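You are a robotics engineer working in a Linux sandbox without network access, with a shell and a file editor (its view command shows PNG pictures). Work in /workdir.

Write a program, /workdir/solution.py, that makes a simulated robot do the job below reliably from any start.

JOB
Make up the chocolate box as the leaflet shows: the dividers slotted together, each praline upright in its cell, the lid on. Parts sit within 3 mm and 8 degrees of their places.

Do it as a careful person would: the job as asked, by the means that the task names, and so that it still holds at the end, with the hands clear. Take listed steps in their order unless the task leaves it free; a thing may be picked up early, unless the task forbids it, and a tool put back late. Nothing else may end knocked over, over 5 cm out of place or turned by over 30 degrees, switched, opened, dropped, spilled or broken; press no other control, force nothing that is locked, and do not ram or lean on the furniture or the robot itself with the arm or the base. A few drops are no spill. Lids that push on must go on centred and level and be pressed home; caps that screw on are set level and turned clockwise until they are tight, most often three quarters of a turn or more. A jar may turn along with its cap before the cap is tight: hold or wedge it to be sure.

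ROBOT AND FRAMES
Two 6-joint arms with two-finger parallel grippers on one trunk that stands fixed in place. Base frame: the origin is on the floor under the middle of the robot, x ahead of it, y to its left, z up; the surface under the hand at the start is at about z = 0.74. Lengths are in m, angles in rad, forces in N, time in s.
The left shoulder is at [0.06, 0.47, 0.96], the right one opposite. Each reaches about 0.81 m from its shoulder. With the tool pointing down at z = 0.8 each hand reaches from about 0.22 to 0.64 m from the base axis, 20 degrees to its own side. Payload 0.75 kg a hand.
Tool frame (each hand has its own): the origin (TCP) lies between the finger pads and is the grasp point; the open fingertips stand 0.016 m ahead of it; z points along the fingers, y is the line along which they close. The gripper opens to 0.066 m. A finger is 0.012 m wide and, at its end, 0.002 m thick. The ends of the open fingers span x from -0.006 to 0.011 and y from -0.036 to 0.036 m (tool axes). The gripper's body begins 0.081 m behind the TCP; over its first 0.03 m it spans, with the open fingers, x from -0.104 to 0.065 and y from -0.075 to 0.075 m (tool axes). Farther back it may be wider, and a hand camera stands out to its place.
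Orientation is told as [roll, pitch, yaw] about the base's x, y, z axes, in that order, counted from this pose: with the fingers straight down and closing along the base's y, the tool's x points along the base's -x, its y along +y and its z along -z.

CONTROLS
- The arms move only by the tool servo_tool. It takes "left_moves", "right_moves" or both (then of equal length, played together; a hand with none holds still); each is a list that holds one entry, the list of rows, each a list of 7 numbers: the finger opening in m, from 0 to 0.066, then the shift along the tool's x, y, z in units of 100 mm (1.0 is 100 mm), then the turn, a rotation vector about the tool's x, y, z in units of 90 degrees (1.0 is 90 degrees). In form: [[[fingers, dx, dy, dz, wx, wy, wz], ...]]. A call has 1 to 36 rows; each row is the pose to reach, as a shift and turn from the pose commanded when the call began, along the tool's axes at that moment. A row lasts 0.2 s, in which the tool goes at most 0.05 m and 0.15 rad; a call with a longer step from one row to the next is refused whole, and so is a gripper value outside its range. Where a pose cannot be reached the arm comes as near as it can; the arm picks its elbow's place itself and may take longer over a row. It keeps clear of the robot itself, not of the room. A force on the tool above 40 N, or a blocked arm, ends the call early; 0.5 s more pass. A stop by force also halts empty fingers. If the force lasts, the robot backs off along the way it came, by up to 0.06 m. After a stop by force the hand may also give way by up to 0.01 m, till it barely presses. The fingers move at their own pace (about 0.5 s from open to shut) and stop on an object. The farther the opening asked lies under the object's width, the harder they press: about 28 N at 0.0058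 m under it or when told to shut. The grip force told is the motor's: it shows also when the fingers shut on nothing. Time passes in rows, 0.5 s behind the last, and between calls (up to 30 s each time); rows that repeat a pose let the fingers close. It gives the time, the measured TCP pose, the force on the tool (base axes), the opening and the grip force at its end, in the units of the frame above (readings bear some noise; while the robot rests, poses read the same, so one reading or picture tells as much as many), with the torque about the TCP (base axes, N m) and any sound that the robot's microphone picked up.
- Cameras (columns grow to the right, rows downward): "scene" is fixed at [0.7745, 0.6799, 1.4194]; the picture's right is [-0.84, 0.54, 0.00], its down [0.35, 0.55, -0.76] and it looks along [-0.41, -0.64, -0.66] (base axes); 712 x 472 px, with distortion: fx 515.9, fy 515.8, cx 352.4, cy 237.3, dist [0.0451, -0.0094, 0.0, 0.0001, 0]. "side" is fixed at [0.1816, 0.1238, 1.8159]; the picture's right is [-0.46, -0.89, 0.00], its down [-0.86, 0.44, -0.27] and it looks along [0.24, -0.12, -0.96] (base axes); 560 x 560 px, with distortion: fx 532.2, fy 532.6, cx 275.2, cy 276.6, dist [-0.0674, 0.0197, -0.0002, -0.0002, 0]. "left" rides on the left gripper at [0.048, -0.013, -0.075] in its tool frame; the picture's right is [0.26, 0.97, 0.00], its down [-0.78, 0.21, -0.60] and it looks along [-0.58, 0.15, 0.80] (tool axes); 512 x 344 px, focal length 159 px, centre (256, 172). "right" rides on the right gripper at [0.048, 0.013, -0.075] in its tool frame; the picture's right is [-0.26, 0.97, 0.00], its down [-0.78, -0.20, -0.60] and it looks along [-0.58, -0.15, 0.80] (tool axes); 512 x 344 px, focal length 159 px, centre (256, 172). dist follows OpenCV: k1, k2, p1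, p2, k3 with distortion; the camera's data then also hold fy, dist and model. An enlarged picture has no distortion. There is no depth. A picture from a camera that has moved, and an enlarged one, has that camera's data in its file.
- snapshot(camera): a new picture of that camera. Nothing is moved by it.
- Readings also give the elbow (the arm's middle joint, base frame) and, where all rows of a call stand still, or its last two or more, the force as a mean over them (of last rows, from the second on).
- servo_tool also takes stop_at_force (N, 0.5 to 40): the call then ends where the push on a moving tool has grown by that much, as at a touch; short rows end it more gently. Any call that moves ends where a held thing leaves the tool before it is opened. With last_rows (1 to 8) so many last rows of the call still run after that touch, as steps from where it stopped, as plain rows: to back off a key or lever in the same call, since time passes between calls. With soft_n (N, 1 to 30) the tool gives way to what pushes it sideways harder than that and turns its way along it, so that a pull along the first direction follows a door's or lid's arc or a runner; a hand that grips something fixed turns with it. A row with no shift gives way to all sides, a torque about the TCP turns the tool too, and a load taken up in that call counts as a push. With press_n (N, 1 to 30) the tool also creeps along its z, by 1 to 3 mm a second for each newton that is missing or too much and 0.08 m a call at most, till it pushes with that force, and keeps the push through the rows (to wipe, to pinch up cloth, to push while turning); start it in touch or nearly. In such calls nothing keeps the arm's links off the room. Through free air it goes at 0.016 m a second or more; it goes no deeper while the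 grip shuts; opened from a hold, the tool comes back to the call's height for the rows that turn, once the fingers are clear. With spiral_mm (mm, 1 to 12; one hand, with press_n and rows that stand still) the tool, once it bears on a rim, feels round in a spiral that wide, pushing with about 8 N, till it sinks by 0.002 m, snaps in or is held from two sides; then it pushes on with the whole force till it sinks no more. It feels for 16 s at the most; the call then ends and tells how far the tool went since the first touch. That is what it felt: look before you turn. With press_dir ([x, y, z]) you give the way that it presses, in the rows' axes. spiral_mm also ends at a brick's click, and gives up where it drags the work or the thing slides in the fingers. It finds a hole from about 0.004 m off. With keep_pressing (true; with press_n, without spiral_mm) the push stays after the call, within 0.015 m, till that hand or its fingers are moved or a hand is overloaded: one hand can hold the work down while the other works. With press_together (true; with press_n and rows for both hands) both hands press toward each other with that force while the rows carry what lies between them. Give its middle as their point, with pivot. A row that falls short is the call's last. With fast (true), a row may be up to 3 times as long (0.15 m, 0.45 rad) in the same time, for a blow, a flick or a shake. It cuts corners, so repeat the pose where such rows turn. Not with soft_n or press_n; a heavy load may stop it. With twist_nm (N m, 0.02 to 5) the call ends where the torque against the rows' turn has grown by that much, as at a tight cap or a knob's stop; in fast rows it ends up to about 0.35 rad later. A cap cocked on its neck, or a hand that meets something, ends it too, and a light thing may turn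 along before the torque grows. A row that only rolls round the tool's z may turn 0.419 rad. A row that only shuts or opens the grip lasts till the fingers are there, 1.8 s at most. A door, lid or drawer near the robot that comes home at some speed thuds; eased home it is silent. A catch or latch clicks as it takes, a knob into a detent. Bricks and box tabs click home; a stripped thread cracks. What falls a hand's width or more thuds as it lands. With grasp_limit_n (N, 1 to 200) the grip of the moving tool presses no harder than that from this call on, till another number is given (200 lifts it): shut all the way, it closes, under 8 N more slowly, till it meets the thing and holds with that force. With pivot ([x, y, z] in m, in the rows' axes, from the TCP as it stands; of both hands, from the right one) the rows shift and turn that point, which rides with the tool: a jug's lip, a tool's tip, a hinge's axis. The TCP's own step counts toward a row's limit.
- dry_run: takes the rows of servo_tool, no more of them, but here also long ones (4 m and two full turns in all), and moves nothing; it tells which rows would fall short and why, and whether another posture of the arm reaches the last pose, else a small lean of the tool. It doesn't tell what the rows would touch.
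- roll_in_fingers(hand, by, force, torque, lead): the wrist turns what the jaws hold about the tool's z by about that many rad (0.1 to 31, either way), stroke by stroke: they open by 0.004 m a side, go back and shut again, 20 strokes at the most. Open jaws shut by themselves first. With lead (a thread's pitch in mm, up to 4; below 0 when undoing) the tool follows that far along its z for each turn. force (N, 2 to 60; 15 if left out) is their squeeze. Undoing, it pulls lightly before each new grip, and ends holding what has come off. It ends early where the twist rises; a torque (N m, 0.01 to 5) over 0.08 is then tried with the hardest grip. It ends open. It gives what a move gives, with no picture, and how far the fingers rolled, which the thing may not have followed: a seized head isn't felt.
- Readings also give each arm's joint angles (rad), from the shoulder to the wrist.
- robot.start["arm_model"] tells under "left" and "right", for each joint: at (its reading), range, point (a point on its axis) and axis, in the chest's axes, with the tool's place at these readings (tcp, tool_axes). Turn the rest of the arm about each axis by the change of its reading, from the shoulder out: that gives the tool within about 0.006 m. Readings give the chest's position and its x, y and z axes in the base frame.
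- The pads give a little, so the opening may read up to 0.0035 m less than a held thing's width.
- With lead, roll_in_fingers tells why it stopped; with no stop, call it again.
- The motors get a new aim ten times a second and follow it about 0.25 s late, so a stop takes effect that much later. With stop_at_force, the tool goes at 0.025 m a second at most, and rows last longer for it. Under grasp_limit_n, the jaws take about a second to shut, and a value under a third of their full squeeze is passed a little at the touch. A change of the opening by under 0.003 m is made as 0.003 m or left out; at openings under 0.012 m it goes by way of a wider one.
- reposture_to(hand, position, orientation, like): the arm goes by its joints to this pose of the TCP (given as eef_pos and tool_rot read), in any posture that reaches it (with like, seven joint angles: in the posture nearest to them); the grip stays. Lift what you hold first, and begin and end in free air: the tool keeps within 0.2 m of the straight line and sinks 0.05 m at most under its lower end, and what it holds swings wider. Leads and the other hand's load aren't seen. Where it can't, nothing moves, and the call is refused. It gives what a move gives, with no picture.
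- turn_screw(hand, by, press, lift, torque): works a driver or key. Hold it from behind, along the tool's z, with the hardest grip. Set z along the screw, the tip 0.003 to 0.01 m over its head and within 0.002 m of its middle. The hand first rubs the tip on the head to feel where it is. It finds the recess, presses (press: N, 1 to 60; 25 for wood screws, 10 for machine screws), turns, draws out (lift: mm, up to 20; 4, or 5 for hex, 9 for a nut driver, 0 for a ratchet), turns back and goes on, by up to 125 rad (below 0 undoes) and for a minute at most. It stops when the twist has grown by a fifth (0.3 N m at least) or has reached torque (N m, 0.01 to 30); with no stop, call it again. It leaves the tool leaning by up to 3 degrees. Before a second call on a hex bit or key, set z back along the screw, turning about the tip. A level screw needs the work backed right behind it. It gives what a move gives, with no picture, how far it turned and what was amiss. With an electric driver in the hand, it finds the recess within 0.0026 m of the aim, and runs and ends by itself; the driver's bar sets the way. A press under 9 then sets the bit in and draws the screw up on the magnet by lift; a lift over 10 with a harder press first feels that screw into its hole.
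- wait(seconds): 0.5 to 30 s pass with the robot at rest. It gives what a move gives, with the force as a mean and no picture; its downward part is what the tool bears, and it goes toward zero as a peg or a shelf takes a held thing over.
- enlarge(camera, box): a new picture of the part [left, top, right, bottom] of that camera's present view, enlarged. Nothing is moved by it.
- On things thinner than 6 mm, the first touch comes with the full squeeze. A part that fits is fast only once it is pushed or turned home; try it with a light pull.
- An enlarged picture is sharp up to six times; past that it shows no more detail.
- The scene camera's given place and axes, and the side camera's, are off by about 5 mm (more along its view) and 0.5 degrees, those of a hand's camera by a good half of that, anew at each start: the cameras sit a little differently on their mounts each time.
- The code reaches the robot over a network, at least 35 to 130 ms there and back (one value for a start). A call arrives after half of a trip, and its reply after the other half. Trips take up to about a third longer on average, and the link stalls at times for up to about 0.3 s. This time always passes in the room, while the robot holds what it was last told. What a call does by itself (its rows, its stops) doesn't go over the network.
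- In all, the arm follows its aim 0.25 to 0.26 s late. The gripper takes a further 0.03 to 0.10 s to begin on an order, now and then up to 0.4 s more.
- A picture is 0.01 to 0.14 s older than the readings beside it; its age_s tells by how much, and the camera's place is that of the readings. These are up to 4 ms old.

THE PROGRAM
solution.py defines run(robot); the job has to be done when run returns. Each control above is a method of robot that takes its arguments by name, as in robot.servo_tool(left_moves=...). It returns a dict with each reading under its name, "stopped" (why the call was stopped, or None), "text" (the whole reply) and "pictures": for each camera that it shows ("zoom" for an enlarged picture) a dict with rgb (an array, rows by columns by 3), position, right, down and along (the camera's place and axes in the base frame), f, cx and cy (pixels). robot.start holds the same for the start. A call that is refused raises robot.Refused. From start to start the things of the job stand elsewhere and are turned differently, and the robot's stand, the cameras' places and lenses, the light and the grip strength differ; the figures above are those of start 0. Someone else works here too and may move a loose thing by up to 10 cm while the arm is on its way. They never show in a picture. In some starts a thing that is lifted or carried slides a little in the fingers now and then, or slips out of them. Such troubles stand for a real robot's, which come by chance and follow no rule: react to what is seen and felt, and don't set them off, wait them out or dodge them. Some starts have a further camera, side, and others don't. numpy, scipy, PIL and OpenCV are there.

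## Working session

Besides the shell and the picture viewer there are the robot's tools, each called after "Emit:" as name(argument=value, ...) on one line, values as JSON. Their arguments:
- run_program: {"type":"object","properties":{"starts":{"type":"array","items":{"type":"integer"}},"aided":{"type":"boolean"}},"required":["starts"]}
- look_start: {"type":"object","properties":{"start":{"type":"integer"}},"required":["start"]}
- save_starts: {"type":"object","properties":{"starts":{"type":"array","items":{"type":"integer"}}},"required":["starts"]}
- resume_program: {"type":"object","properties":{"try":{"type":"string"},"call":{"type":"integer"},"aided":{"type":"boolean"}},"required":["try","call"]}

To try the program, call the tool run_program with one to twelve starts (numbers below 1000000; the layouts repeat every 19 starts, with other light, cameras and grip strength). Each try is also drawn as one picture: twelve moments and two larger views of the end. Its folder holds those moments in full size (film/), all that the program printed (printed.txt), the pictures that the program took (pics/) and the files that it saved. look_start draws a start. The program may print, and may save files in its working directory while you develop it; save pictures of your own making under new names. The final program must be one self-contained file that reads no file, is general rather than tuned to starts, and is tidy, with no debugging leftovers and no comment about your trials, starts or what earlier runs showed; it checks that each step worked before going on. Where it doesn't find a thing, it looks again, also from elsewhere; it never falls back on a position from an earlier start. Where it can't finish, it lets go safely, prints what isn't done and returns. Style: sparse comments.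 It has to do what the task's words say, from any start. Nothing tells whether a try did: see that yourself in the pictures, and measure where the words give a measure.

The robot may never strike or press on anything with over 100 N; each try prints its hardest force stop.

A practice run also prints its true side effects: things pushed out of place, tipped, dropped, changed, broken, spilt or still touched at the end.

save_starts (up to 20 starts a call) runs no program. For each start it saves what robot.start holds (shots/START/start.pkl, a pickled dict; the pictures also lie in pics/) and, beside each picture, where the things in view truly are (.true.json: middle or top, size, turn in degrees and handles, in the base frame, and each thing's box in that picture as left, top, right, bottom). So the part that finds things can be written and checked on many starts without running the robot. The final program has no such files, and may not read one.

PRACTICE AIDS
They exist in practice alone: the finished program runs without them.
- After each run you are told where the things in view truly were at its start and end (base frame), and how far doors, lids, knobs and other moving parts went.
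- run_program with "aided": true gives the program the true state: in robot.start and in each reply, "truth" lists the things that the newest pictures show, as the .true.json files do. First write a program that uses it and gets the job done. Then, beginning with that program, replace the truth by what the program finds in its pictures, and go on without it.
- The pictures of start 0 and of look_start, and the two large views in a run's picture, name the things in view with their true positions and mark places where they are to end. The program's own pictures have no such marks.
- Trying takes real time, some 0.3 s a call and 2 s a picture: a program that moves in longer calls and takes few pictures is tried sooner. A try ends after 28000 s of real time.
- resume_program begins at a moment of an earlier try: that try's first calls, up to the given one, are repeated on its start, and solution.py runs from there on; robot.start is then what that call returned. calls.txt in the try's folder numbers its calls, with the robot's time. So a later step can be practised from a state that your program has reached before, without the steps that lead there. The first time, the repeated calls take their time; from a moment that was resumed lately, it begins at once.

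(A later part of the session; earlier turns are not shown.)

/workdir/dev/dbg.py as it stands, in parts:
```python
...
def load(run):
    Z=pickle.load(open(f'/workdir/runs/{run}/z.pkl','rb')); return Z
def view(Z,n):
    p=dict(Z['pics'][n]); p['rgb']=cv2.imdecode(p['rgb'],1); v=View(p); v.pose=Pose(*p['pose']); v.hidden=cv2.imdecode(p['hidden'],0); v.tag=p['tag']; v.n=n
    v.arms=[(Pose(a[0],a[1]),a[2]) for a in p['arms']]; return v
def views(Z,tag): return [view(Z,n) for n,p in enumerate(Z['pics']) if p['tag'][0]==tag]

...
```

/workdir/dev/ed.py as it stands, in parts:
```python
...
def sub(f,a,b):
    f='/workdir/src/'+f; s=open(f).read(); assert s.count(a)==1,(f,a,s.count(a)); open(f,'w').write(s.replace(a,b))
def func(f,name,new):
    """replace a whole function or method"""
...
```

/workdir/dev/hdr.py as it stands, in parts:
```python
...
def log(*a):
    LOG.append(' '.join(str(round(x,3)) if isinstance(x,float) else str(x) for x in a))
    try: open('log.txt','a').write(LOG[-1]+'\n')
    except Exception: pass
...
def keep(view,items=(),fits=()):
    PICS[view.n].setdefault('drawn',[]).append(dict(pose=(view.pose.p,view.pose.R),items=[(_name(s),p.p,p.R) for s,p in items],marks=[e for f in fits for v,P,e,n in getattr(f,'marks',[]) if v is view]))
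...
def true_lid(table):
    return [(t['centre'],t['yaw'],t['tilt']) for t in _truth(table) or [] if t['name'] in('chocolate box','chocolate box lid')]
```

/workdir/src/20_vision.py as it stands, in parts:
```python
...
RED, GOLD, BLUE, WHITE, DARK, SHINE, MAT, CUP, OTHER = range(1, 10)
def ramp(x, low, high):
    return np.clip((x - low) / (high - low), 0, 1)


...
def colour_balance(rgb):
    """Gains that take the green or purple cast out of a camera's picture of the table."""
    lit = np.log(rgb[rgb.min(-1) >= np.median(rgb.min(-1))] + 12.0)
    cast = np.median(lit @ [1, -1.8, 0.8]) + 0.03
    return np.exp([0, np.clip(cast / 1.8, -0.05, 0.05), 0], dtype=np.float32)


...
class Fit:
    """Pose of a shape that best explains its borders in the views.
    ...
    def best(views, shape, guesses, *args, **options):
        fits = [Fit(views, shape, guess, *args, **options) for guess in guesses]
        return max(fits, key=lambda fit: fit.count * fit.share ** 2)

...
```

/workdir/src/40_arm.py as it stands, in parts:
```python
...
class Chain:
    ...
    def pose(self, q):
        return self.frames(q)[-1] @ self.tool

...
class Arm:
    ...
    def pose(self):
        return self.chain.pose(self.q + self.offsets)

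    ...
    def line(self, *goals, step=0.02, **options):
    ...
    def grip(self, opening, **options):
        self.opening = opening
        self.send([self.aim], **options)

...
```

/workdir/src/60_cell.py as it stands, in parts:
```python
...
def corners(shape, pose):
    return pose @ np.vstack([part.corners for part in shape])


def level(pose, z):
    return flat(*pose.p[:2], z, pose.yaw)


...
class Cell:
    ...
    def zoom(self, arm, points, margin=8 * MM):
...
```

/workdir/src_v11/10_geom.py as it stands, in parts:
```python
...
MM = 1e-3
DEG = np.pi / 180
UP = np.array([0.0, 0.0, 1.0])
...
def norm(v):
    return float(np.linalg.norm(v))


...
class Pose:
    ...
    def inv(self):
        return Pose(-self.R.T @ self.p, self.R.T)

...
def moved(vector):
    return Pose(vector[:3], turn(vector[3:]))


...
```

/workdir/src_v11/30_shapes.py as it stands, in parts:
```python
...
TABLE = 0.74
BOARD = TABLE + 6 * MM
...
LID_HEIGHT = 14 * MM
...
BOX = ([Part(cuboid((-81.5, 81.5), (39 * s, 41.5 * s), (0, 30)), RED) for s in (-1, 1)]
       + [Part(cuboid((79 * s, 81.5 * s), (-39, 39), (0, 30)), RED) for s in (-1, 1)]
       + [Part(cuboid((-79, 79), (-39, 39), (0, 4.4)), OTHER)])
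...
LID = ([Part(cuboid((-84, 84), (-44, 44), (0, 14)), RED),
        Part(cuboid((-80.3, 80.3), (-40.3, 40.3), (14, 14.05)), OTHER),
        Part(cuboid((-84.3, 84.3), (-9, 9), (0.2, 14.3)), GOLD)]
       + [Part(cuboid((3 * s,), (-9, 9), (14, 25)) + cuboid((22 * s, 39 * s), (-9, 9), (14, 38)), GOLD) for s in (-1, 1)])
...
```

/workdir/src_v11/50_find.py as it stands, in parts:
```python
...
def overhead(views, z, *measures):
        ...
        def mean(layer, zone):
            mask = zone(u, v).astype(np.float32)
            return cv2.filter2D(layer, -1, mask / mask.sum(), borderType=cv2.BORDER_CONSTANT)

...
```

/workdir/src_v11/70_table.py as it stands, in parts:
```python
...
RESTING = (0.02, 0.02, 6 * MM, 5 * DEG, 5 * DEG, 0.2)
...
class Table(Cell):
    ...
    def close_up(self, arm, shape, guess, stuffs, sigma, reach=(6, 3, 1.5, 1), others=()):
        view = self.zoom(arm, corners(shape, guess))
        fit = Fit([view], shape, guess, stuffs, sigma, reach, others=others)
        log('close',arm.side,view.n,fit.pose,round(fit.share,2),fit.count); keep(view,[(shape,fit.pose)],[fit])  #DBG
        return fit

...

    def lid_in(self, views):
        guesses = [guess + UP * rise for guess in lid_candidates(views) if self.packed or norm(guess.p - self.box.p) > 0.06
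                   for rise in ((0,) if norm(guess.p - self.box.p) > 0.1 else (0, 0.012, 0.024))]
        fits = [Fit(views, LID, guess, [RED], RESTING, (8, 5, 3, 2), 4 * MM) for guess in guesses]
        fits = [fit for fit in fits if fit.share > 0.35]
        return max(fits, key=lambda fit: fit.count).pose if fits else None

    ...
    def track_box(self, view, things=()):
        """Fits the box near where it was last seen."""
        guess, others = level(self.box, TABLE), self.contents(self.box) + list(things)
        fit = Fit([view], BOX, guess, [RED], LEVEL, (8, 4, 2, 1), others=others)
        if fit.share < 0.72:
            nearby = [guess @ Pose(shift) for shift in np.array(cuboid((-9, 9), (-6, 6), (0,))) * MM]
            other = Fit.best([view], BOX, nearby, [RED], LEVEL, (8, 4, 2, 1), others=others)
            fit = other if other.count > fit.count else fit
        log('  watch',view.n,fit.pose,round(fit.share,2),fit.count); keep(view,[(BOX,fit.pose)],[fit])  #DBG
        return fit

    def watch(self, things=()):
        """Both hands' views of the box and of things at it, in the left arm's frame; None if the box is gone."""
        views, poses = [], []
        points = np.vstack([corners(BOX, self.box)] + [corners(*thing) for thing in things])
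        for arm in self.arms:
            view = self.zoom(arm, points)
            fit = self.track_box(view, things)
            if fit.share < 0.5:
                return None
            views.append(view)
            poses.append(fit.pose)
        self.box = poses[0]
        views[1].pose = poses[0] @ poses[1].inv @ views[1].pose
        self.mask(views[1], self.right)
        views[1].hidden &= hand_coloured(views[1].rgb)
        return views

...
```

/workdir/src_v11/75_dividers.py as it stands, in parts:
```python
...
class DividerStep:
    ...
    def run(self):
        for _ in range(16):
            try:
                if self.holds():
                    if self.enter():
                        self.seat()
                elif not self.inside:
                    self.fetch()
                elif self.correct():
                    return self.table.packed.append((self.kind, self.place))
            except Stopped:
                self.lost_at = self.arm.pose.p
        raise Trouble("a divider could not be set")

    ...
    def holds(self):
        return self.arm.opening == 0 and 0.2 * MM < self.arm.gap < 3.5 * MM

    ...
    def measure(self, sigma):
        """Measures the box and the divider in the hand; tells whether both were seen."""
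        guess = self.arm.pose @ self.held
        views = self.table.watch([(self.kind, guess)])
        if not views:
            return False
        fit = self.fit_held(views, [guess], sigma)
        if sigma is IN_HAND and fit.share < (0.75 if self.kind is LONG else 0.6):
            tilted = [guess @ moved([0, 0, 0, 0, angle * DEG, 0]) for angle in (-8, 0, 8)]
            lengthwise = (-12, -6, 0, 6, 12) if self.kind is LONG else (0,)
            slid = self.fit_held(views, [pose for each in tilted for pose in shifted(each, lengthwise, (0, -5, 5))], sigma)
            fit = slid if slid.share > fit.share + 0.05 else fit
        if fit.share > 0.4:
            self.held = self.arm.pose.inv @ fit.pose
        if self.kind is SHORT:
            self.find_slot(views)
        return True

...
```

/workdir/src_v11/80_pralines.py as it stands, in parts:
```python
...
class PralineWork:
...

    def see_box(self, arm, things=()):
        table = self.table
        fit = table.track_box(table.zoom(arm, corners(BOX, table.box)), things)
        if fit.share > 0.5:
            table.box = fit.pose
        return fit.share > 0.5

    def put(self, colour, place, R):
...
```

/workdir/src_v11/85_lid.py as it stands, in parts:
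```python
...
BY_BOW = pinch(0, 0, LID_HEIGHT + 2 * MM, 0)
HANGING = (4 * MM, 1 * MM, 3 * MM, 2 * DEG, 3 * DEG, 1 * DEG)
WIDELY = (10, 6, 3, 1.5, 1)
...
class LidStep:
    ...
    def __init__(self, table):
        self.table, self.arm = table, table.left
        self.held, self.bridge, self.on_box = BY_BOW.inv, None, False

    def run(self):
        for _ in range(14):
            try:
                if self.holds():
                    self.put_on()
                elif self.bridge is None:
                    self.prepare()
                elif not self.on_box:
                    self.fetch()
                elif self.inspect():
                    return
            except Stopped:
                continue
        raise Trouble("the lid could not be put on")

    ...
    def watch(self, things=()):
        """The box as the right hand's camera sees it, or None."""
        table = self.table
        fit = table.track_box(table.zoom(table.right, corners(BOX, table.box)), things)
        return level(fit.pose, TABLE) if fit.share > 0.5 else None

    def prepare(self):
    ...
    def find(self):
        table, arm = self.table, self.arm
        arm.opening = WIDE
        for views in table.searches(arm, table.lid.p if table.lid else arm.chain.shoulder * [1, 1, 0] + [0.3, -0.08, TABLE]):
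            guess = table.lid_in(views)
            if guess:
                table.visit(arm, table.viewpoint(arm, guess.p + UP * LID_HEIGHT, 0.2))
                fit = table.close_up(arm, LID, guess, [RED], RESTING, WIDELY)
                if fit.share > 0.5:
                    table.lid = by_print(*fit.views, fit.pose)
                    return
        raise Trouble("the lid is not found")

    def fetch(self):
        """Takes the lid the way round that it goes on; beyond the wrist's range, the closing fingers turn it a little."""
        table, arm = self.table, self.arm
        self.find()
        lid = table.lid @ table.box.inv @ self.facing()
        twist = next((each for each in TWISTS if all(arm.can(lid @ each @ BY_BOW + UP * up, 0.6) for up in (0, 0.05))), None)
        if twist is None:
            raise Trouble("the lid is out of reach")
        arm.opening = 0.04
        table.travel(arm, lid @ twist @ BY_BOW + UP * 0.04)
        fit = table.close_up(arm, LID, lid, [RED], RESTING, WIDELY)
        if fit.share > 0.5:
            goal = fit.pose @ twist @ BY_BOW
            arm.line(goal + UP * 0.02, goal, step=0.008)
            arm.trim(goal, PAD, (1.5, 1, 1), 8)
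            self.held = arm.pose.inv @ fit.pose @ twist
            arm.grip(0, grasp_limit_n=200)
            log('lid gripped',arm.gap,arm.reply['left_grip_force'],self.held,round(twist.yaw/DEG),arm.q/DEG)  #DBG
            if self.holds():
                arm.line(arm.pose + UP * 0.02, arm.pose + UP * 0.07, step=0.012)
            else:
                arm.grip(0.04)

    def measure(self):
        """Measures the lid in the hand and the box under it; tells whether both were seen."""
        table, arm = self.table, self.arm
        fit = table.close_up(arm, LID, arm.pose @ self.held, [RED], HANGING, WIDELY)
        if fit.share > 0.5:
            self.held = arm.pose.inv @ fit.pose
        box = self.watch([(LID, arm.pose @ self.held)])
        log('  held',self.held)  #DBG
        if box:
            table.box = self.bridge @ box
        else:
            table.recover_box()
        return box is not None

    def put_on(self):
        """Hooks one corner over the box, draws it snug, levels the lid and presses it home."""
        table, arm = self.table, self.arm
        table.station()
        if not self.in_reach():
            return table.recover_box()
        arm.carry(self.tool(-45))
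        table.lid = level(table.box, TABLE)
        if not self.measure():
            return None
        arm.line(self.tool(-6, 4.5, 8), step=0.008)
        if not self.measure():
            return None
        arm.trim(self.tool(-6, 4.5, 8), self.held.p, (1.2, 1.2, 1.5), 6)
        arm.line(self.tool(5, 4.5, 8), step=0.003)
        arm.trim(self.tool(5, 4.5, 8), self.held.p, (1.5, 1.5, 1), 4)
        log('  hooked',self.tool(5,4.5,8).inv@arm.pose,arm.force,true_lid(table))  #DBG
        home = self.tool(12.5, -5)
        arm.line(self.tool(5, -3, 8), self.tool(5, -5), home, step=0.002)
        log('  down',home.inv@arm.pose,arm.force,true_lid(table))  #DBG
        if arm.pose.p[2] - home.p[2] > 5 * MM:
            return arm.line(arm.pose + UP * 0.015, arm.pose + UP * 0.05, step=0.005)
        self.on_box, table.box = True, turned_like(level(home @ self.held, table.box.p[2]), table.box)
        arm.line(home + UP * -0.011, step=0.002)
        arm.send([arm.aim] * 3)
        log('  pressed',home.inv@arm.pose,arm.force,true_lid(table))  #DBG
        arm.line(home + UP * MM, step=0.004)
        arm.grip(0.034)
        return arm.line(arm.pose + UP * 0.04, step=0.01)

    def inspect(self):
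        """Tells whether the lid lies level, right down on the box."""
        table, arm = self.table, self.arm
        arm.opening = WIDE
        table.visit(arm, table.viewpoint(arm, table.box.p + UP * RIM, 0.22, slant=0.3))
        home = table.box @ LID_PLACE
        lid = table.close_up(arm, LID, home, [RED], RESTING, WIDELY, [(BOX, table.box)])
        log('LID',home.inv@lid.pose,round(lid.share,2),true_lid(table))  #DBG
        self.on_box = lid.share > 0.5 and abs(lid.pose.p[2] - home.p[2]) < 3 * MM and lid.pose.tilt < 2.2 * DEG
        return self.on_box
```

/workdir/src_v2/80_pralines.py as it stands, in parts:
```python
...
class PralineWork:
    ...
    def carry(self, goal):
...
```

View /workdir/v/a.png

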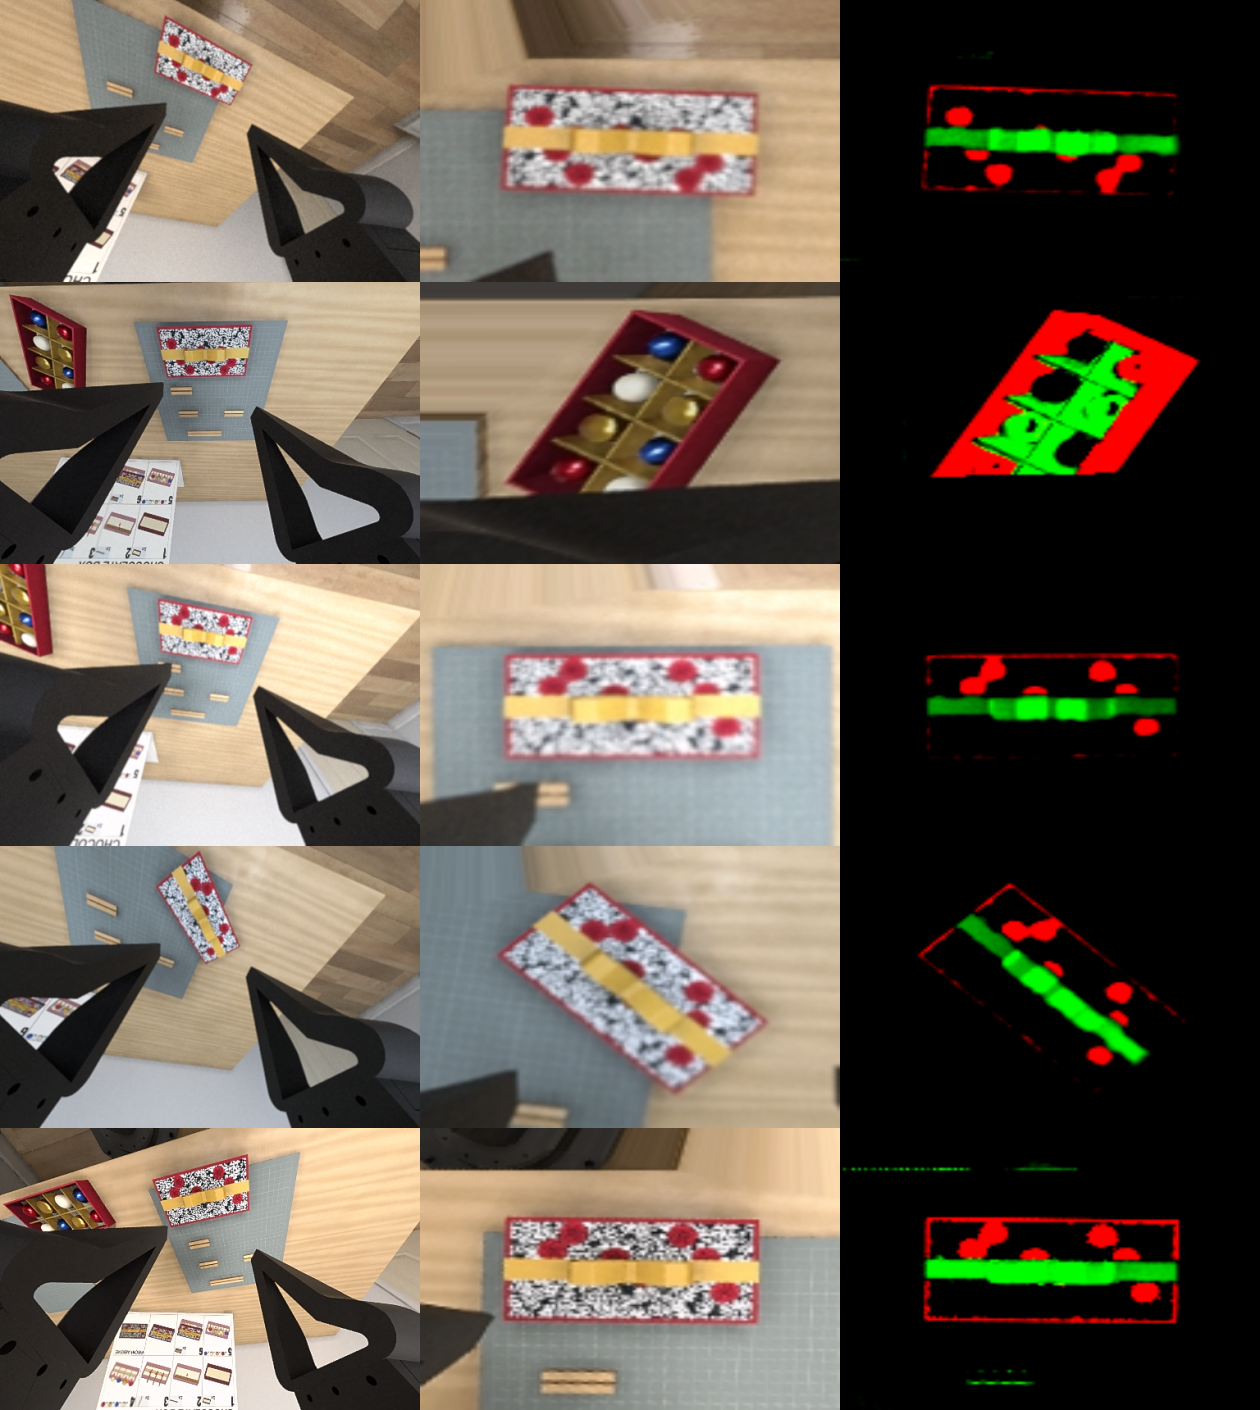

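```bash
cd /workdir/dev; cat > e_lid2.py <<'E'
from ed import *
func('50_find.py','ribbon',None)
func('50_find.py','lid_candidates','''
def lid_candidates(views):
    """Ribbons with red roses beside them."""
    red, gold = overhead(views, BOARD + LID_HEIGHT, RED, GOLD)
    gold = ramp(gold, 0.1, 0.4)

    def beside(u, v):
        return (u < 84) & (v > 16) & (v < 44)

    def score(mean):
        ribbon = mean(gold, lambda u, v: (u < 84) & (v < 8)) - 0.3 * mean(gold, lambda u, v: (abs(u - 94) < 8) & (v < 8))
        return (ribbon - 2 * mean(gold, beside)) * ramp(mean(red, beside), 0.01, 0.04)

    return [pose for value, pose in matches(score, BOARD, 2, 0.06) if value > 0.3]
''')
E
python3 e_lid2.py; grep -n "ribbon" ../src/*.py; cat > t_lid3.py <<'E'
from dbg import *
import multiprocessing as mp
D=pickle.load(open('lid.pkl','rb'))
VAL=[]
_m=matches
def matches(*a):
    r=_m(*a); VAL[:]=[round(v,2) for v,p in r]; return r
import dbg; dbg.matches=matches
def job(e):
    out=[e['run']]
    if e['run']=='040_start158': e['p']=np.array([.388,.385,.747])
    g=colour_balance(view(dict(pics=e['pics']),e['wide']).rgb)
    for ns in ([e['wide']],e['own']):
        vs=[view(dict(pics=e['pics']),n) for n in ns]
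        for v in vs: v.rgb*=g
        C=lid_candidates(vs); res=[]
        for c in C:
            for st in ([RED],[RED,GOLD]):
                f=Fit(vs,LID,c,st,RESTING,(8,5,3,2),4*MM); res.append((round(norm((f.pose.p-e['p'])[:2])*1e3),round(f.share,2),f.count))
        out+=['|',list(VAL),C and ((C[0].inv@e['p'])[:2]*1e3).round(),*res]
    return out
with mp.Pool(2) as p:
    for r in p.map(job,D): print(*r)
E
OMP_NUM_THREADS=1 python3 t_lid3.py | cut -c1-250
```

```text
../src/50_find.py:82:        ribbon = mean(gold, lambda u, v: (u < 84) & (v < 8)) - 0.3 * mean(gold, lambda u, v: (abs(u - 94) < 8) & (v < 8))
../src/50_find.py:83:        return (ribbon - 2 * mean(gold, beside)) * ramp(mean(red, beside), 0.01, 0.04)
039_start11 | [0.93, 0.49] [-1.  1.] (0, 0.75, 176) (0, 0.76, 202) (51, 0.4, 93) (60, 0.32, 98) | [0.96, 0.52] [-1.  3.] (1, 0.77, 425) (1, 0.75, 529) (55, 0.4, 225) (58, 0.34, 243)
039_start16 | [0.99, 0.5] [-2.  0.] (0, 0.75, 174) (0, 0.79, 241) (57, 0.57, 93) (58, 0.52, 115) | [0.97, 0.48] [-2.  0.] (0, 0.76, 612) (0, 0.75, 779) (66, 0.3, 288) (64, 0.29, 345)
039_start2 | [0.88, 0.5] [-1. -1.] (1, 0.63, 149) (1, 0.73, 209) (61, 0.37, 80) (59, 0.41, 109) | [0.89, 0.49] [-1.  1.] (1, 0.71, 440) (0, 0.71, 578) (56, 0.38, 250) (64, 0.34, 295)
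039_start5 | [0.96, 0.5] [ 1. -0.] (1, 0.66, 155) (1, 0.69, 197) (62, 0.29, 71) (62, 0.33, 119) | [0.95, 0.5] [ 1. -0.] (1, 0.75, 539) (1, 0.72, 654) (63, 0.31, 262) (60, 0.27, 299)
039_start7 | [0.94, 0.51] [-2. -1.] (1, 0.74, 172) (1, 0.78, 239) (63, 0.38, 84) (62, 0.39, 124) | [0.95, 0.49] [-2. -1.] (1, 0.77, 491) (1, 0.73, 623) (57, 0.35, 233) (57, 0.32, 281)
039_start8 | [0.91, 0.48] [-1.  3.] (1, 0.75, 175) (1, 0.74, 229) (58, 0.36, 86) (60, 0.31, 98) | [0.95, 0.49] [1. 3.] (1, 0.65, 582) (1, 0.64, 779) (56, 0.33, 272) (57, 0.31, 352)
040_start147 | [0.98, 0.51] [-1. -0.] (1, 0.49, 114) (1, 0.58, 180) (64, 0.27, 63) (60, 0.29, 90) | [0.88, 0.48] [ 2. 16.] (12, 0.5, 449) (12, 0.53, 598) (54, 0.24, 205) (53, 0.26, 280)
040_start148 | [0.94, 0.63] [-1. -0.] (1, 0.47, 111) (1, 0.5, 134) (338, 0.41, 46) (339, 0.38, 55) | [0.95, 0.49] [1. 2.] (1, 0.59, 418) (1, 0.63, 607) (50, 0.27, 192) (53, 0.28, 261)
040_start149 | [1.0, 0.49] [-0. -2.] (2, 0.82, 190) (1, 0.81, 248) (62, 0.33, 78) (55, 0.38, 110) | [0.96, 0.49] [-5.  3.] (3, 0.68, 534) (3, 0.65, 674) (51, 0.37, 261) (55, 0.34, 322)
040_start150 | [0.91, 0.48] [-2.  2.] (1, 0.51, 124) (0, 0.56, 181) (56, 0.19, 47) (65, 0.21, 70) | [0.92, 0.5] [0. 2.] (1, 0.56, 465) (1, 0.61, 704) (54, 0.27, 223) (53, 0.28, 319)
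040_start151 | [0.98, 0.5] [1. 0.] (1, 0.82, 191) (1, 0.8, 246) (56, 0.38, 90) (59, 0.37, 115) | [0.96, 0.56] [0. 6.] (4, 0.65, 486) (4, 0.64, 665) (527, 0.05, 34) (538, 0.06, 51)
040_start152 | [0.92, 0.49] [1. 1.] (0, 0.78, 183) (0, 0.79, 245) (64, 0.34, 80) (63, 0.33, 103) | [0.92, 0.49] [-0.  6.] (4, 0.7, 614) (4, 0.73, 884) (56, 0.37, 304) (55, 0.36, 424)
040_start153 | [0.94, 0.51] [-0. -0.] (0, 0.73, 172) (0, 0.74, 227) (62, 0.32, 76) (61, 0.33, 102) | [0.9, 0.48] [-0.  4.] (1, 0.45, 397) (1, 0.47, 538) (60, 0.19, 186) (60, 0.18, 230)
040_start154 | [0.92, 0.49] [ 1. -0.] (0, 0.8, 188) (0, 0.82, 271) (62, 0.46, 98) (63, 0.51, 157) | [0.93, 0.49] [1. 6.] (6, 0.76, 464) (6, 0.74, 594) (52, 0.39, 253) (51, 0.35, 272)
040_start157 | [0.97, 0.52] [1. 0.] (1, 0.76, 179) (1, 0.79, 225) (64, 0.32, 80) (64, 0.37, 131) | [0.93, 0.5] [-1.  1.] (3, 0.79, 532) (3, 0.74, 675) (65, 0.3, 269) (62, 0.29, 333)
040_start158 | [0.93, 0.49] [1. 2.] (0, 0.71, 137) (0, 0.75, 234) (56, 0.35, 83) (60, 0.31, 90) | [0.92, 0.49] [3. 4.] (1, 0.68, 556) (1, 0.68, 753) (53, 0.33, 266) (53, 0.3, 325)
040_start160 | [0.92, 0.49] [-1.  1.] (1, 0.74, 173) (1, 0.73, 224) (59, 0.38, 81) (59, 0.32, 99) | [0.95, 0.5] [-1.  7.] (4, 0.62, 581) (4, 0.64, 796) (56, 0.3, 279) (53, 0.32, 399)
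040_start168 | [0.94, 0.47] [-2.  0.] (0, 0.42, 99) (1, 0.53, 162) (56, 0.33, 56) (57, 0.32, 68) | [0.92, 0.48] [1. 0.] (0, 0.53, 433) (0, 0.57, 605) (51, 0.29, 275) (54, 0.26, 318)
042_start172 | [0.9, 0.48] [-1.  2.] (1, 0.46, 113) (1, 0.55, 179) (67, 0.2, 50) (63, 0.2, 66) | [0.89, 0.49] [1. 2.] (1, 0.4, 350) (1, 0.44, 472) (48, 0.22, 193) (45, 0.23, 258)
042_start191 | [0.91, 0.5] [-2.  1.] (0, 0.8, 187) (0, 0.76, 233) (63, 0.35, 83) (63, 0.33, 102) | [0.9, 0.48] [-0.  7.] (6, 0.56, 499) (6, 0.53, 607) (60, 0.22, 215) (63, 0.21, 267)
042_start210 | [0.94, 0.51] [-0. -0.] (1, 0.77, 181) (0, 0.77, 202) (63, 0.32, 75) (63, 0.35, 108) | [0.91, 0.5] [-1.  4.] (2, 0.5, 430) (2, 0.5, 547) (59, 0.17, 165) (60, 0.19, 233)
043_start181 | [0.92, 0.48] [-1.  2.] (1, 0.73, 171) (1, 0.74, 197) (50, 0.33, 64) (54, 0.34, 99) | [0.93, 0.49] [-1.  0.] (1, 0.76, 576) (1, 0.75, 772) (69, 0.28, 212) (57, 0.31, 331)
043_start182 | [0.91, 0.5] [-0.  2.] (1, 0.43, 106) (1, 0.51, 163) (53, 0.24, 58) (61, 0.25, 79) | [0.95, 0.53] [-0. -2.] (4, 0.56, 332) (4, 0.59, 441) (55, 0.29, 148) (55, 0.28, 184)
043_start184 | [0.93, 0.49] [-2.  0.] (1, 0.74, 174) (0, 0.68, 181) (58, 0.24, 47) (58, 0.28, 82) | [0.92, 0.56] [-3.  2.] (2, 0.79, 655) (2, 0.74, 795) (656, 0.04, 29) (650, 0.06, 55)
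043_start185 | [0.92, 0.49] [-1.  1.] (0, 0.69, 169) (0, 0.7, 224) (55, 0.35, 85) (59, 0.32, 101) | [0.91, 0.5] [-1. -1.] (4, 0.6, 574) (4, 0.63, 775) (56, 0.29, 262) (55, 0.26, 303)
043_start186 | [0.89, 0.65] [ 0. -0.] (1, 0.26, 51) (1, 0.41, 110) (346, 0.47, 39) (343, 0.44, 47) | [0.94, 0.47] [ 0. -0.] (1, 0.5, 358) (1, 0.57, 577) (51, 0.26, 189) (50, 0.27, 257)
043_start187 | [0.96, 0.48] [-1. -0.] (1, 0.41, 96) (1, 0.5, 154) (64, 0.13, 32) (59, 0.2, 65) | [0.94, 0.48] [ 2. -3.] (4, 0.54, 446) (4, 0.56, 592) (62, 0.26, 248) (59, 0.26, 303)
043_start188 | [0.89, 0.46] [2. 3.] (3, 0.32, 77) (1, 0.52, 155) (62, 0.21, 48) (51, 0.22, 66) | [0.92, 0.5] [2. 1.] (2, 0.45, 368) (2, 0.49, 563) (54, 0.24, 198) (49, 0.24, 270)
043_start189 | [0.95, 0.48] [2. 1.] (1, 0.75, 146) (1, 0.75, 201) (62, 0.37, 90) (62, 0.33, 104) | [0.94, 0.48] [2. 1.] (2, 0.57, 416) (2, 0.56, 567) (57, 0.26, 190) (58, 0.26, 266)
043_start190 | [0.88, 0.47] [-0.  1.] (1, 0.77, 180) (1, 0.76, 236) (62, 0.32, 75) (61, 0.36, 113) | [0.91, 0.48] [1. 5.] (4, 0.68, 574) (4, 0.72, 843) (63, 0.31, 246) (59, 0.32, 367)
043_start192 | [0.88, 0.49] [2. 0.] (0, 0.76, 179) (0, 0.8, 243) (61, 0.4, 88) (63, 0.45, 127) | [0.91, 0.5] [-0.  0.] (0, 0.77, 473) (1, 0.77, 642) (55, 0.43, 269) (58, 0.35, 302)
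043_start193 | [0.96, 0.48] [-1.  1.] (0, 0.81, 190) (0, 0.78, 209) (57, 0.38, 89) (55, 0.37, 115) | [0.94, 0.48] [-1.  1.] (0, 0.65, 558) (0, 0.64, 756) (56, 0.29, 268) (56, 0.29, 366)
045_start183 | [0.95, 0.5] [-2. -1.] (1, 0.78, 183) (2, 0.74, 229) (62, 0.39, 92) (60, 0.38, 117) | [0.98, 0.48] [0. 5.] (4, 0.58, 485) (4, 0.6, 684) (55, 0.32, 287) (56, 0.31, 372)
045_start194 | [0.8, 0.54] [4. 1.] (1, 0.75, 175) (1, 0.74, 227) (67, 0.39, 84) (64, 0.39, 111) | [0.9, 0.46] [-1.  2.] (1, 0.77, 547) (1, 0.76, 709) (64, 0.42, 213) (59, 0.39, 274)
045_start195 | [0.94, 0.52] [0. 1.] (0, 0.73, 172) (0, 0.77, 219) (68, 0.3, 75) (64, 0.4, 140) | [0.93, 0.5] [-4.  1.] (5, 0.78, 539) (5, 0.73, 682) (62, 0.31, 268) (64, 0.26, 294)
045_start196 | [0.92, 0.49] [1. 2.] (0, 0.64, 152) (0, 0.69, 215) (57, 0.32, 74) (55, 0.32, 97) | [0.92, 0.49] [1. 6.] (1, 0.58, 495) (1, 0.62, 717) (56, 0.29, 243) (55, 0.28, 311)
045_start197 | [0.94, 0.5] [-0.  1.] (1, 0.53, 123) (0, 0.61, 189) (64, 0.29, 63) (49, 0.36, 102) | [0.95, 0.49] [-2.  3.] (3, 0.59, 380) (3, 0.59, 500) (49, 0.31, 203) (54, 0.26, 237)
045_start198 | [0.88, 0.49] [0. 2.] (1, 0.62, 144) (1, 0.64, 197) (56, 0.32, 74) (60, 0.32, 92) | [0.94, 0.49] [0. 6.] (5, 0.47, 435) (5, 0.5, 612) (57, 0.26, 242) (54, 0.29, 365)
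045_start199 | [1.0, 0.5] [-0.  0.] (0, 0.84, 196) (0, 0.83, 254) (55, 0.48, 96) (55, 0.45, 126) | [1.0, 0.53] [2. 2.] (1, 0.78, 585) (1, 0.75, 797) (551, 0.05, 37) (558, 0.07, 73)
045_start200 | [0.76, 0.47] [-3.  3.] (1, 0.49, 114) (1, 0.45, 120) (57, 0.23, 53) (61, 0.24, 75) | [0.91, 0.47] [-0.  1.] (1, 0.51, 398) (1, 0.56, 583) (56, 0.27, 223) (57, 0.26, 279)
045_start201 | [0.94, 0.51] [-1.  0.] (0, 0.75, 175) (0, 0.76, 234) (51, 0.38, 86) (60, 0.35, 105) | [0.96, 0.53] [1. 6.] (5, 0.8, 443) (5, 0.79, 558) (58, 0.41, 208) (56, 0.37, 243)
045_start202 | [0.96, 0.48] [ 0. -1.] (0, 0.78, 183) (0, 0.79, 242) (63, 0.36, 84) (62, 0.35, 108) | [0.97, 0.49] [2. 5.] (5, 0.73, 581) (5, 0.75, 823) (59, 0.34, 293) (60, 0.33, 391)
045_start203 | [0.93, 0.49] [-1.  1.] (1, 0.75, 175) (1, 0.77, 236) (58, 0.33, 78) (58, 0.33, 95) | [0.91, 0.5] [-0.  5.] (4, 0.71, 602) (4, 0.69, 751) (57, 0.32, 274) (57, 0.3, 343)
045_start204 | [0.89, 0.5] [-2.  2.] (0, 0.73, 177) (0, 0.72, 230) (61, 0.35, 86) (64, 0.3, 94) | [0.91, 0.5] [-0.  2.] (1, 0.72, 660) (1, 0.71, 841) (55, 0.36, 304) (56, 0.32, 355)
```

```bash
cd /workdir; cat runs/0{35,36,37,39,40,42,43,45}_*/log.txt | grep '^  watch' | awk '{print int($(NF-1)*20)/20}' | sort -n | uniq -c; grep -H '^  watch' runs/0{35,36,37,39,40,42,43,45}_*/log.txt | awk '$(NF-1)<0.7' | sed 's/runs.//; s/.log.txt//' | cut -c1-130
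```

```text
      1 0.05
      1 0.45
     10 0.7
    147 0.75
    520 0.8
    517 0.85
   1395 0.9
   1773 0.95
     53 1
036_start117:  watch 167 <[352.5  66.1 739.8] [ -0.1  -0.  149.6]> 0.06 15
043_start186:  watch 141 <[338.4 111.1 740.4] [ -0.   -0.1 -22.9]> 0.45 72
```

```bash
cd /workdir; python3 - <<'E'
import glob,numpy as np
A=[]
for f in sorted(glob.glob('runs/0[34]*/log.txt')):
    if int(f[5:8])<33: continue
    step=''
    for l in open(f):
        if l.startswith('STEP'): step=l[5:12]
        if l.startswith('close left') or l.startswith('close right'):
            if not step.startswith('the lid'): A.append((float(l.split()[-2]),f[5:17],step,l.split()[2]))
            elif step=='the lid': A.append((float(l.split()[-2]),f[5:17],'prepare',l.split()[2])); step='the lid2'
print(len(A)); [print(a) for a in sorted(A)[:10]]
E
grep -n "share [<>]" src/*.py | grep -v DBG | cut -c1-150
```

```text
362
(0.0, '033_start122', 'bringin', '78')
(0.0, '034_start122', 'bringin', '78')
(0.0, '045_start198', 'bringin', '78')
(0.84, '033_start121', 'bringin', '91')
(0.86, '034_start121', 'bringin', '83')
(0.88, '037_start136', 'prepare', '185')
(0.89, '043_start185', 'bringin', '87')
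(0.9, '043_start184', 'prepare', '176')
(0.91, '036_start125', 'prepare', '176')
(0.91, '037_start144', 'prepare', '172')
src/55_pralines_seen.py:83:        self.real = self.fit.share > 0.25 and max(self.quality, 0) + self.fit.share > 0.65
src/60_cell.py:142:            if fit and fit.share > 0.5:
src/60_cell.py:146:                if fit.share > 0.7 and fit.count > 150:
src/60_cell.py:165:        arm.mount_guess = (fit.pose.inv @ arm.given_mount, 0.4 * MM) if fit.share > 0.6 else (arm.given_mount, 3 * MM)
src/70_table.py:107:            if fit.share > 0.55 and not (self.lid and norm(fit.pose.p - self.lid.p) < 0.06):
src/70_table.py:118:                if fit.share > 0.6:
src/70_table.py:139:        fits = [fit for fit in fits if fit.share > 0.35]
src/70_table.py:232:        if fit.share < 0.5:
src/70_table.py:259:        if fit.share < 0.72:
src/70_table.py:273:            if fit.share < 0.5:
src/75_dividers.py:94:            if fit.share < 0.4:
src/75_dividers.py:129:        if sigma is IN_HAND and fit.share < (0.75 if self.kind is LONG else 0.6):
src/75_dividers.py:133:            fit = slid if slid.share > fit.share + 0.05 else fit
src/75_dividers.py:134:        if fit.share > 0.4:
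src/75_dividers.py:153:        if fit.share > 0.5:
src/75_dividers.py:227:        return place.inv @ fit.pose if fit.share > 0.5 else None
src/80_pralines.py:266:        if fit.share > 0.5:
src/80_pralines.py:268:        return fit.share > 0.5
src/80_pralines.py:283:        if fit.share > 0.4:
src/80_pralines.py:327:            if fit.share > 0.3:
src/80_pralines.py:346:                  for colour, place, fit in fits if fit.share > 0.25]
src/85_lid.py:66:        return level(fit.pose, TABLE) if fit.share > 0.5 else None
src/85_lid.py:77:            if own.share > 0.5 and other:
src/85_lid.py:91:                if fit.share > 0.5:
src/85_lid.py:107:        if fit.share > 0.5:
src/85_lid.py:123:        if fit.share > 0.5:
src/85_lid.py:171:        self.on_box = lid.share > 0.5 and abs(lid.pose.p[2] - home.p[2]) < 3 * MM and lid.pose.tilt < 2.2 * DEG
```

```bash
cd /workdir; grep -h '^LID' runs/04[2-5]_*/log.txt | awk '{print $(NF-1)}' | sort -n | head -4; cd dev; cat > e_lid3.py <<'E'
from ed import *
func('50_find.py','lid_candidates','''
def lid_candidates(views):
    """The best ribbon with red roses beside it."""
    red, gold = overhead(views, BOARD + LID_HEIGHT, RED, GOLD)
    gold = ramp(gold, 0.1, 0.4)

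    def beside(u, v):
        return (u < 84) & (v > 16) & (v < 44)

    def score(mean):
        ribbon, beyond = mean(gold, lambda u, v: (u < 84) & (v < 8)), mean(gold, lambda u, v: (abs(u - 94) < 8) & (v < 8))
        return (ribbon - 0.3 * beyond - 2 * mean(gold, beside)) * ramp(mean(red, beside), 0.01, 0.04)

    return [pose for value, pose in matches(score, BOARD, 1, 0) if value > 0.45]
''')
func('70_table.py','lid_in','''
    def lid_in(self, views):
        guesses = [guess + UP * rise for guess in lid_candidates(views)
                   for rise in ((0,) if norm(guess.p - self.box.p) > 0.1 else (0, 0.012, 0.024))]
        return Fit.best(views, LID, guesses, [RED, GOLD], RESTING, (8, 5, 3, 2), 4 * MM).pose if guesses else None
''')
sub('70_table.py','''        """Fits the box near where it was last seen."""''','''        """The box's pose, if it is still near where it was last seen."""''')
sub('70_table.py','''keep(view,[(BOX,fit.pose)],[fit])  #DBG
        return fit

    def watch''','''keep(view,[(BOX,fit.pose)],[fit])  #DBG
        return fit.pose if fit.share > 0.6 else None

    def watch''')
sub('70_table.py','''            view = self.zoom(arm, points)
            fit = self.track_box(view, things)
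            if fit.share < 0.5:
                return None
            views.append(view)
            poses.append(fit.pose)
''','''            views.append(self.zoom(arm, points))
            poses.append(self.track_box(views[-1], things))
            if poses[-1] is None:
                return None
''')
sub('70_table.py','''        if fit.share < 0.5:
            return
        arm.line(fit.pose @ grip''','''        if fit.share < 0.7:
            return
        arm.line(fit.pose @ grip''')
sub('70_table.py','''                if fit.share > 0.6:
                    self.box = fit.pose''','''                if fit.share > 0.7:
                    self.box = fit.pose''')
func('80_pralines.py','see_box','''
    def see_box(self, arm, things=()):
        table = self.table
        pose = table.track_box(table.zoom(arm, corners(BOX, table.box)), things)
        table.box = pose or table.box
        return pose is not None
''')
f='85_lid.py'
sub(f,'''        fit = table.track_box(table.zoom(table.right, corners(BOX, table.box)), things)
        return level(fit.pose, TABLE) if fit.share > 0.5 else None
''','''        pose = table.track_box(table.zoom(table.right, corners(BOX, table.box)), things)
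        return pose and level(pose, TABLE)

    def sight(self, guess, sigma, others=()):
        """The lid's fit near this guess, or None; its long sides alone would fit anywhere along them."""
        fit = self.table.close_up(self.arm, LID, guess, [RED], sigma, WIDELY, others)
        if fit.share < 0.78:
            guesses = shifted(guess, range(-24, 25, 12), pitches=(0, -10, 10))
            fit = Fit.best(fit.views, LID, guesses, [RED], sigma, WIDELY, others=others)
            log('   again',fit.pose,round(fit.share,2))  #DBG
        return fit if fit.share > 0.7 else None
''')
sub(f,'if own.share > 0.5 and other:','if own.share > 0.7 and other:')
sub(f,'''                fit = table.close_up(arm, LID, guess, [RED], RESTING, WIDELY)
                if fit.share > 0.5:
''','''                fit = self.sight(guess, RESTING)
                if fit:
''')
sub(f,'''        fit = table.close_up(arm, LID, lid, [RED], RESTING, WIDELY)
        if fit.share > 0.5:
''','''        fit = self.sight(lid, RESTING)
        if fit:
''')
sub(f,'''            self.held = arm.pose.inv @ fit.pose @ twist
''','''            self.held, self.taken_at, self.failures = arm.pose.inv @ fit.pose @ twist, arm.pose, 0
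''')
sub(f,'''        fit = table.close_up(arm, LID, arm.pose @ self.held, [RED], HANGING, WIDELY)
        if fit.share > 0.5:
            self.held = arm.pose.inv @ fit.pose
''','''        fit = self.sight(arm.pose @ self.held, HANGING)
        if fit:
            self.held = arm.pose.inv @ fit.pose
''')
sub(f,'''        lid = table.close_up(arm, LID, home, [RED], RESTING, WIDELY, [(BOX, table.box)])
        log('LID',home.inv@lid.pose,round(lid.share,2),true_lid(table))  #DBG
        self.on_box = lid.share > 0.5 and abs(''','''        lid = self.sight(home, RESTING, [(BOX, table.box)])
        log('LID',lid and (home.inv@lid.pose,round(lid.share,2)),true_lid(table))  #DBG
        self.on_box = lid is not None and abs(''')
sub(f,'''        self.held, self.bridge, self.on_box = BY_BOW.inv, None, False
''','''        self.held, self.bridge, self.on_box = BY_BOW.inv, None, False
        self.taken_at, self.failures = None, 0
''')
sub(f,'''                if self.holds():
                    self.put_on()
''','''                if self.holds() and self.failures >= 2:
                    self.put_back()
                elif self.holds():
                    self.put_on()
''')
sub(f,'''        if arm.pose.p[2] - home.p[2] > 5 * MM:
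''','''        if arm.pose.p[2] - home.p[2] > 5 * MM:
            self.failures += 1
''')
sub(f,'''    def measure(self):''','''    def put_back(self):
        """Sets the lid down where it was taken, for a new grip."""
        arm = self.arm
        arm.carry(self.taken_at + UP * 0.05)
        arm.line(self.taken_at + UP * 2 * MM, step=0.006)
        arm.grip(0.04)
        arm.line(arm.pose + UP * 0.04, step=0.01)
        self.table.lid = self.taken_at @ BY_BOW.inv

    def measure(self):''')
sub(f,'for _ in range(14):','for _ in range(16):')
f='75_dividers.py'
func(f,'shifted','''
def shifted(pose, lengthwise=(0,), up=(0,), pitches=(0,)):
    return [pose @ moved([0, 0, 0, 0, pitch * DEG, 0]) + 0 @ Pose([x * MM, 0, z * MM]) for pitch in pitches for x in lengthwise for z in up]
'''.replace(' + 0 @',' @').replace('])'+' for pitch','])\n            for pitch'))
sub(f,'''            tilted = [guess @ moved([0, 0, 0, 0, angle * DEG, 0]) for angle in (-8, 0, 8)]
''','')
sub(f,'[pose for each in tilted for pose in shifted(each, lengthwise, (0, -5, 5))]','shifted(guess, lengthwise, (0, -5, 5), (-8, 0, 8))')
E
python3 e_lid3.py; cd ..; grep -n "def shifted" -A4 src/75_dividers.py; cat src/10_geom.py; python3 build.py dev
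```

```text
0.86
0.87
0.88
0.88
13:def shifted(pose, lengthwise=(0,), up=(0,), pitches=(0,)):
14-    return [pose @ moved([0, 0, 0, 0, pitch * DEG, 0]) @ Pose([x * MM, 0, z * MM])
15-            for pitch in pitches for x in lengthwise for z in up]
16-
17-
"""Makes up the chocolate box: dividers, pralines, lid."""
import re
from contextlib import suppress
from copy import copy
from functools import cache, partial
from itertools import combinations, product

import cv2
import numpy as np
from scipy.optimize import least_squares
from scipy.spatial import ConvexHull
from scipy.spatial.transform import Rotation

MM = 1e-3
DEG = np.pi / 180
UP = np.array([0.0, 0.0, 1.0])


class Trouble(Exception):
    """A step did not work out."""


class Stopped(Trouble):
    """A move ended early; the hand has backed off."""


# ---------------------------------------------------------------- geometry

def turn(vector):
    return cv2.Rodrigues(np.array(vector, float))[0]


def turn_of(R):
    return Rotation.from_matrix(R).as_rotvec()


def about_z(angle):
    return turn([0, 0, angle])


def wrap(angle, period=2 * np.pi):
    return (angle + period / 2) % period - period / 2


def norm(v):
    return float(np.linalg.norm(v))


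def heading(v):
    return float(np.arctan2(v[1], v[0]))


def pointing_down(yaw, lean=0.0):
    """Tool axes that face along yaw, with the fingers leaning forward by lean."""
    return about_z(yaw) @ turn([0, -lean, 0]) @ np.diag([-1.0, 1.0, -1.0])


class Pose:
    def __init__(self, p=(0, 0, 0), R=np.eye(3)):
        self.p, self.R = np.array(p, float), np.array(R, float)

    def __matmul__(self, other):
        if isinstance(other, Pose):
            return Pose(self.p + self.R @ other.p, self.R @ other.R)
        return np.asarray(other, float) @ self.R.T + self.p

    def __add__(self, shift):
        return Pose(self.p + shift, self.R)

    @property
    def inv(self):
        return Pose(-self.R.T @ self.p, self.R.T)

    @property
    def yaw(self):
        return heading(self.R[:, 0])

    @property
    def tilt(self):
        return float(np.arccos(np.clip(self.R[2, 2], -1, 1)))

    @property
    def vector(self):
        return np.r_[self.p, turn_of(self.R)]


def moved(vector):
    return Pose(vector[:3], turn(vector[3:]))


def flat(x, y, z, yaw):
    return Pose([x, y, z], about_z(yaw))


2313 lines
```

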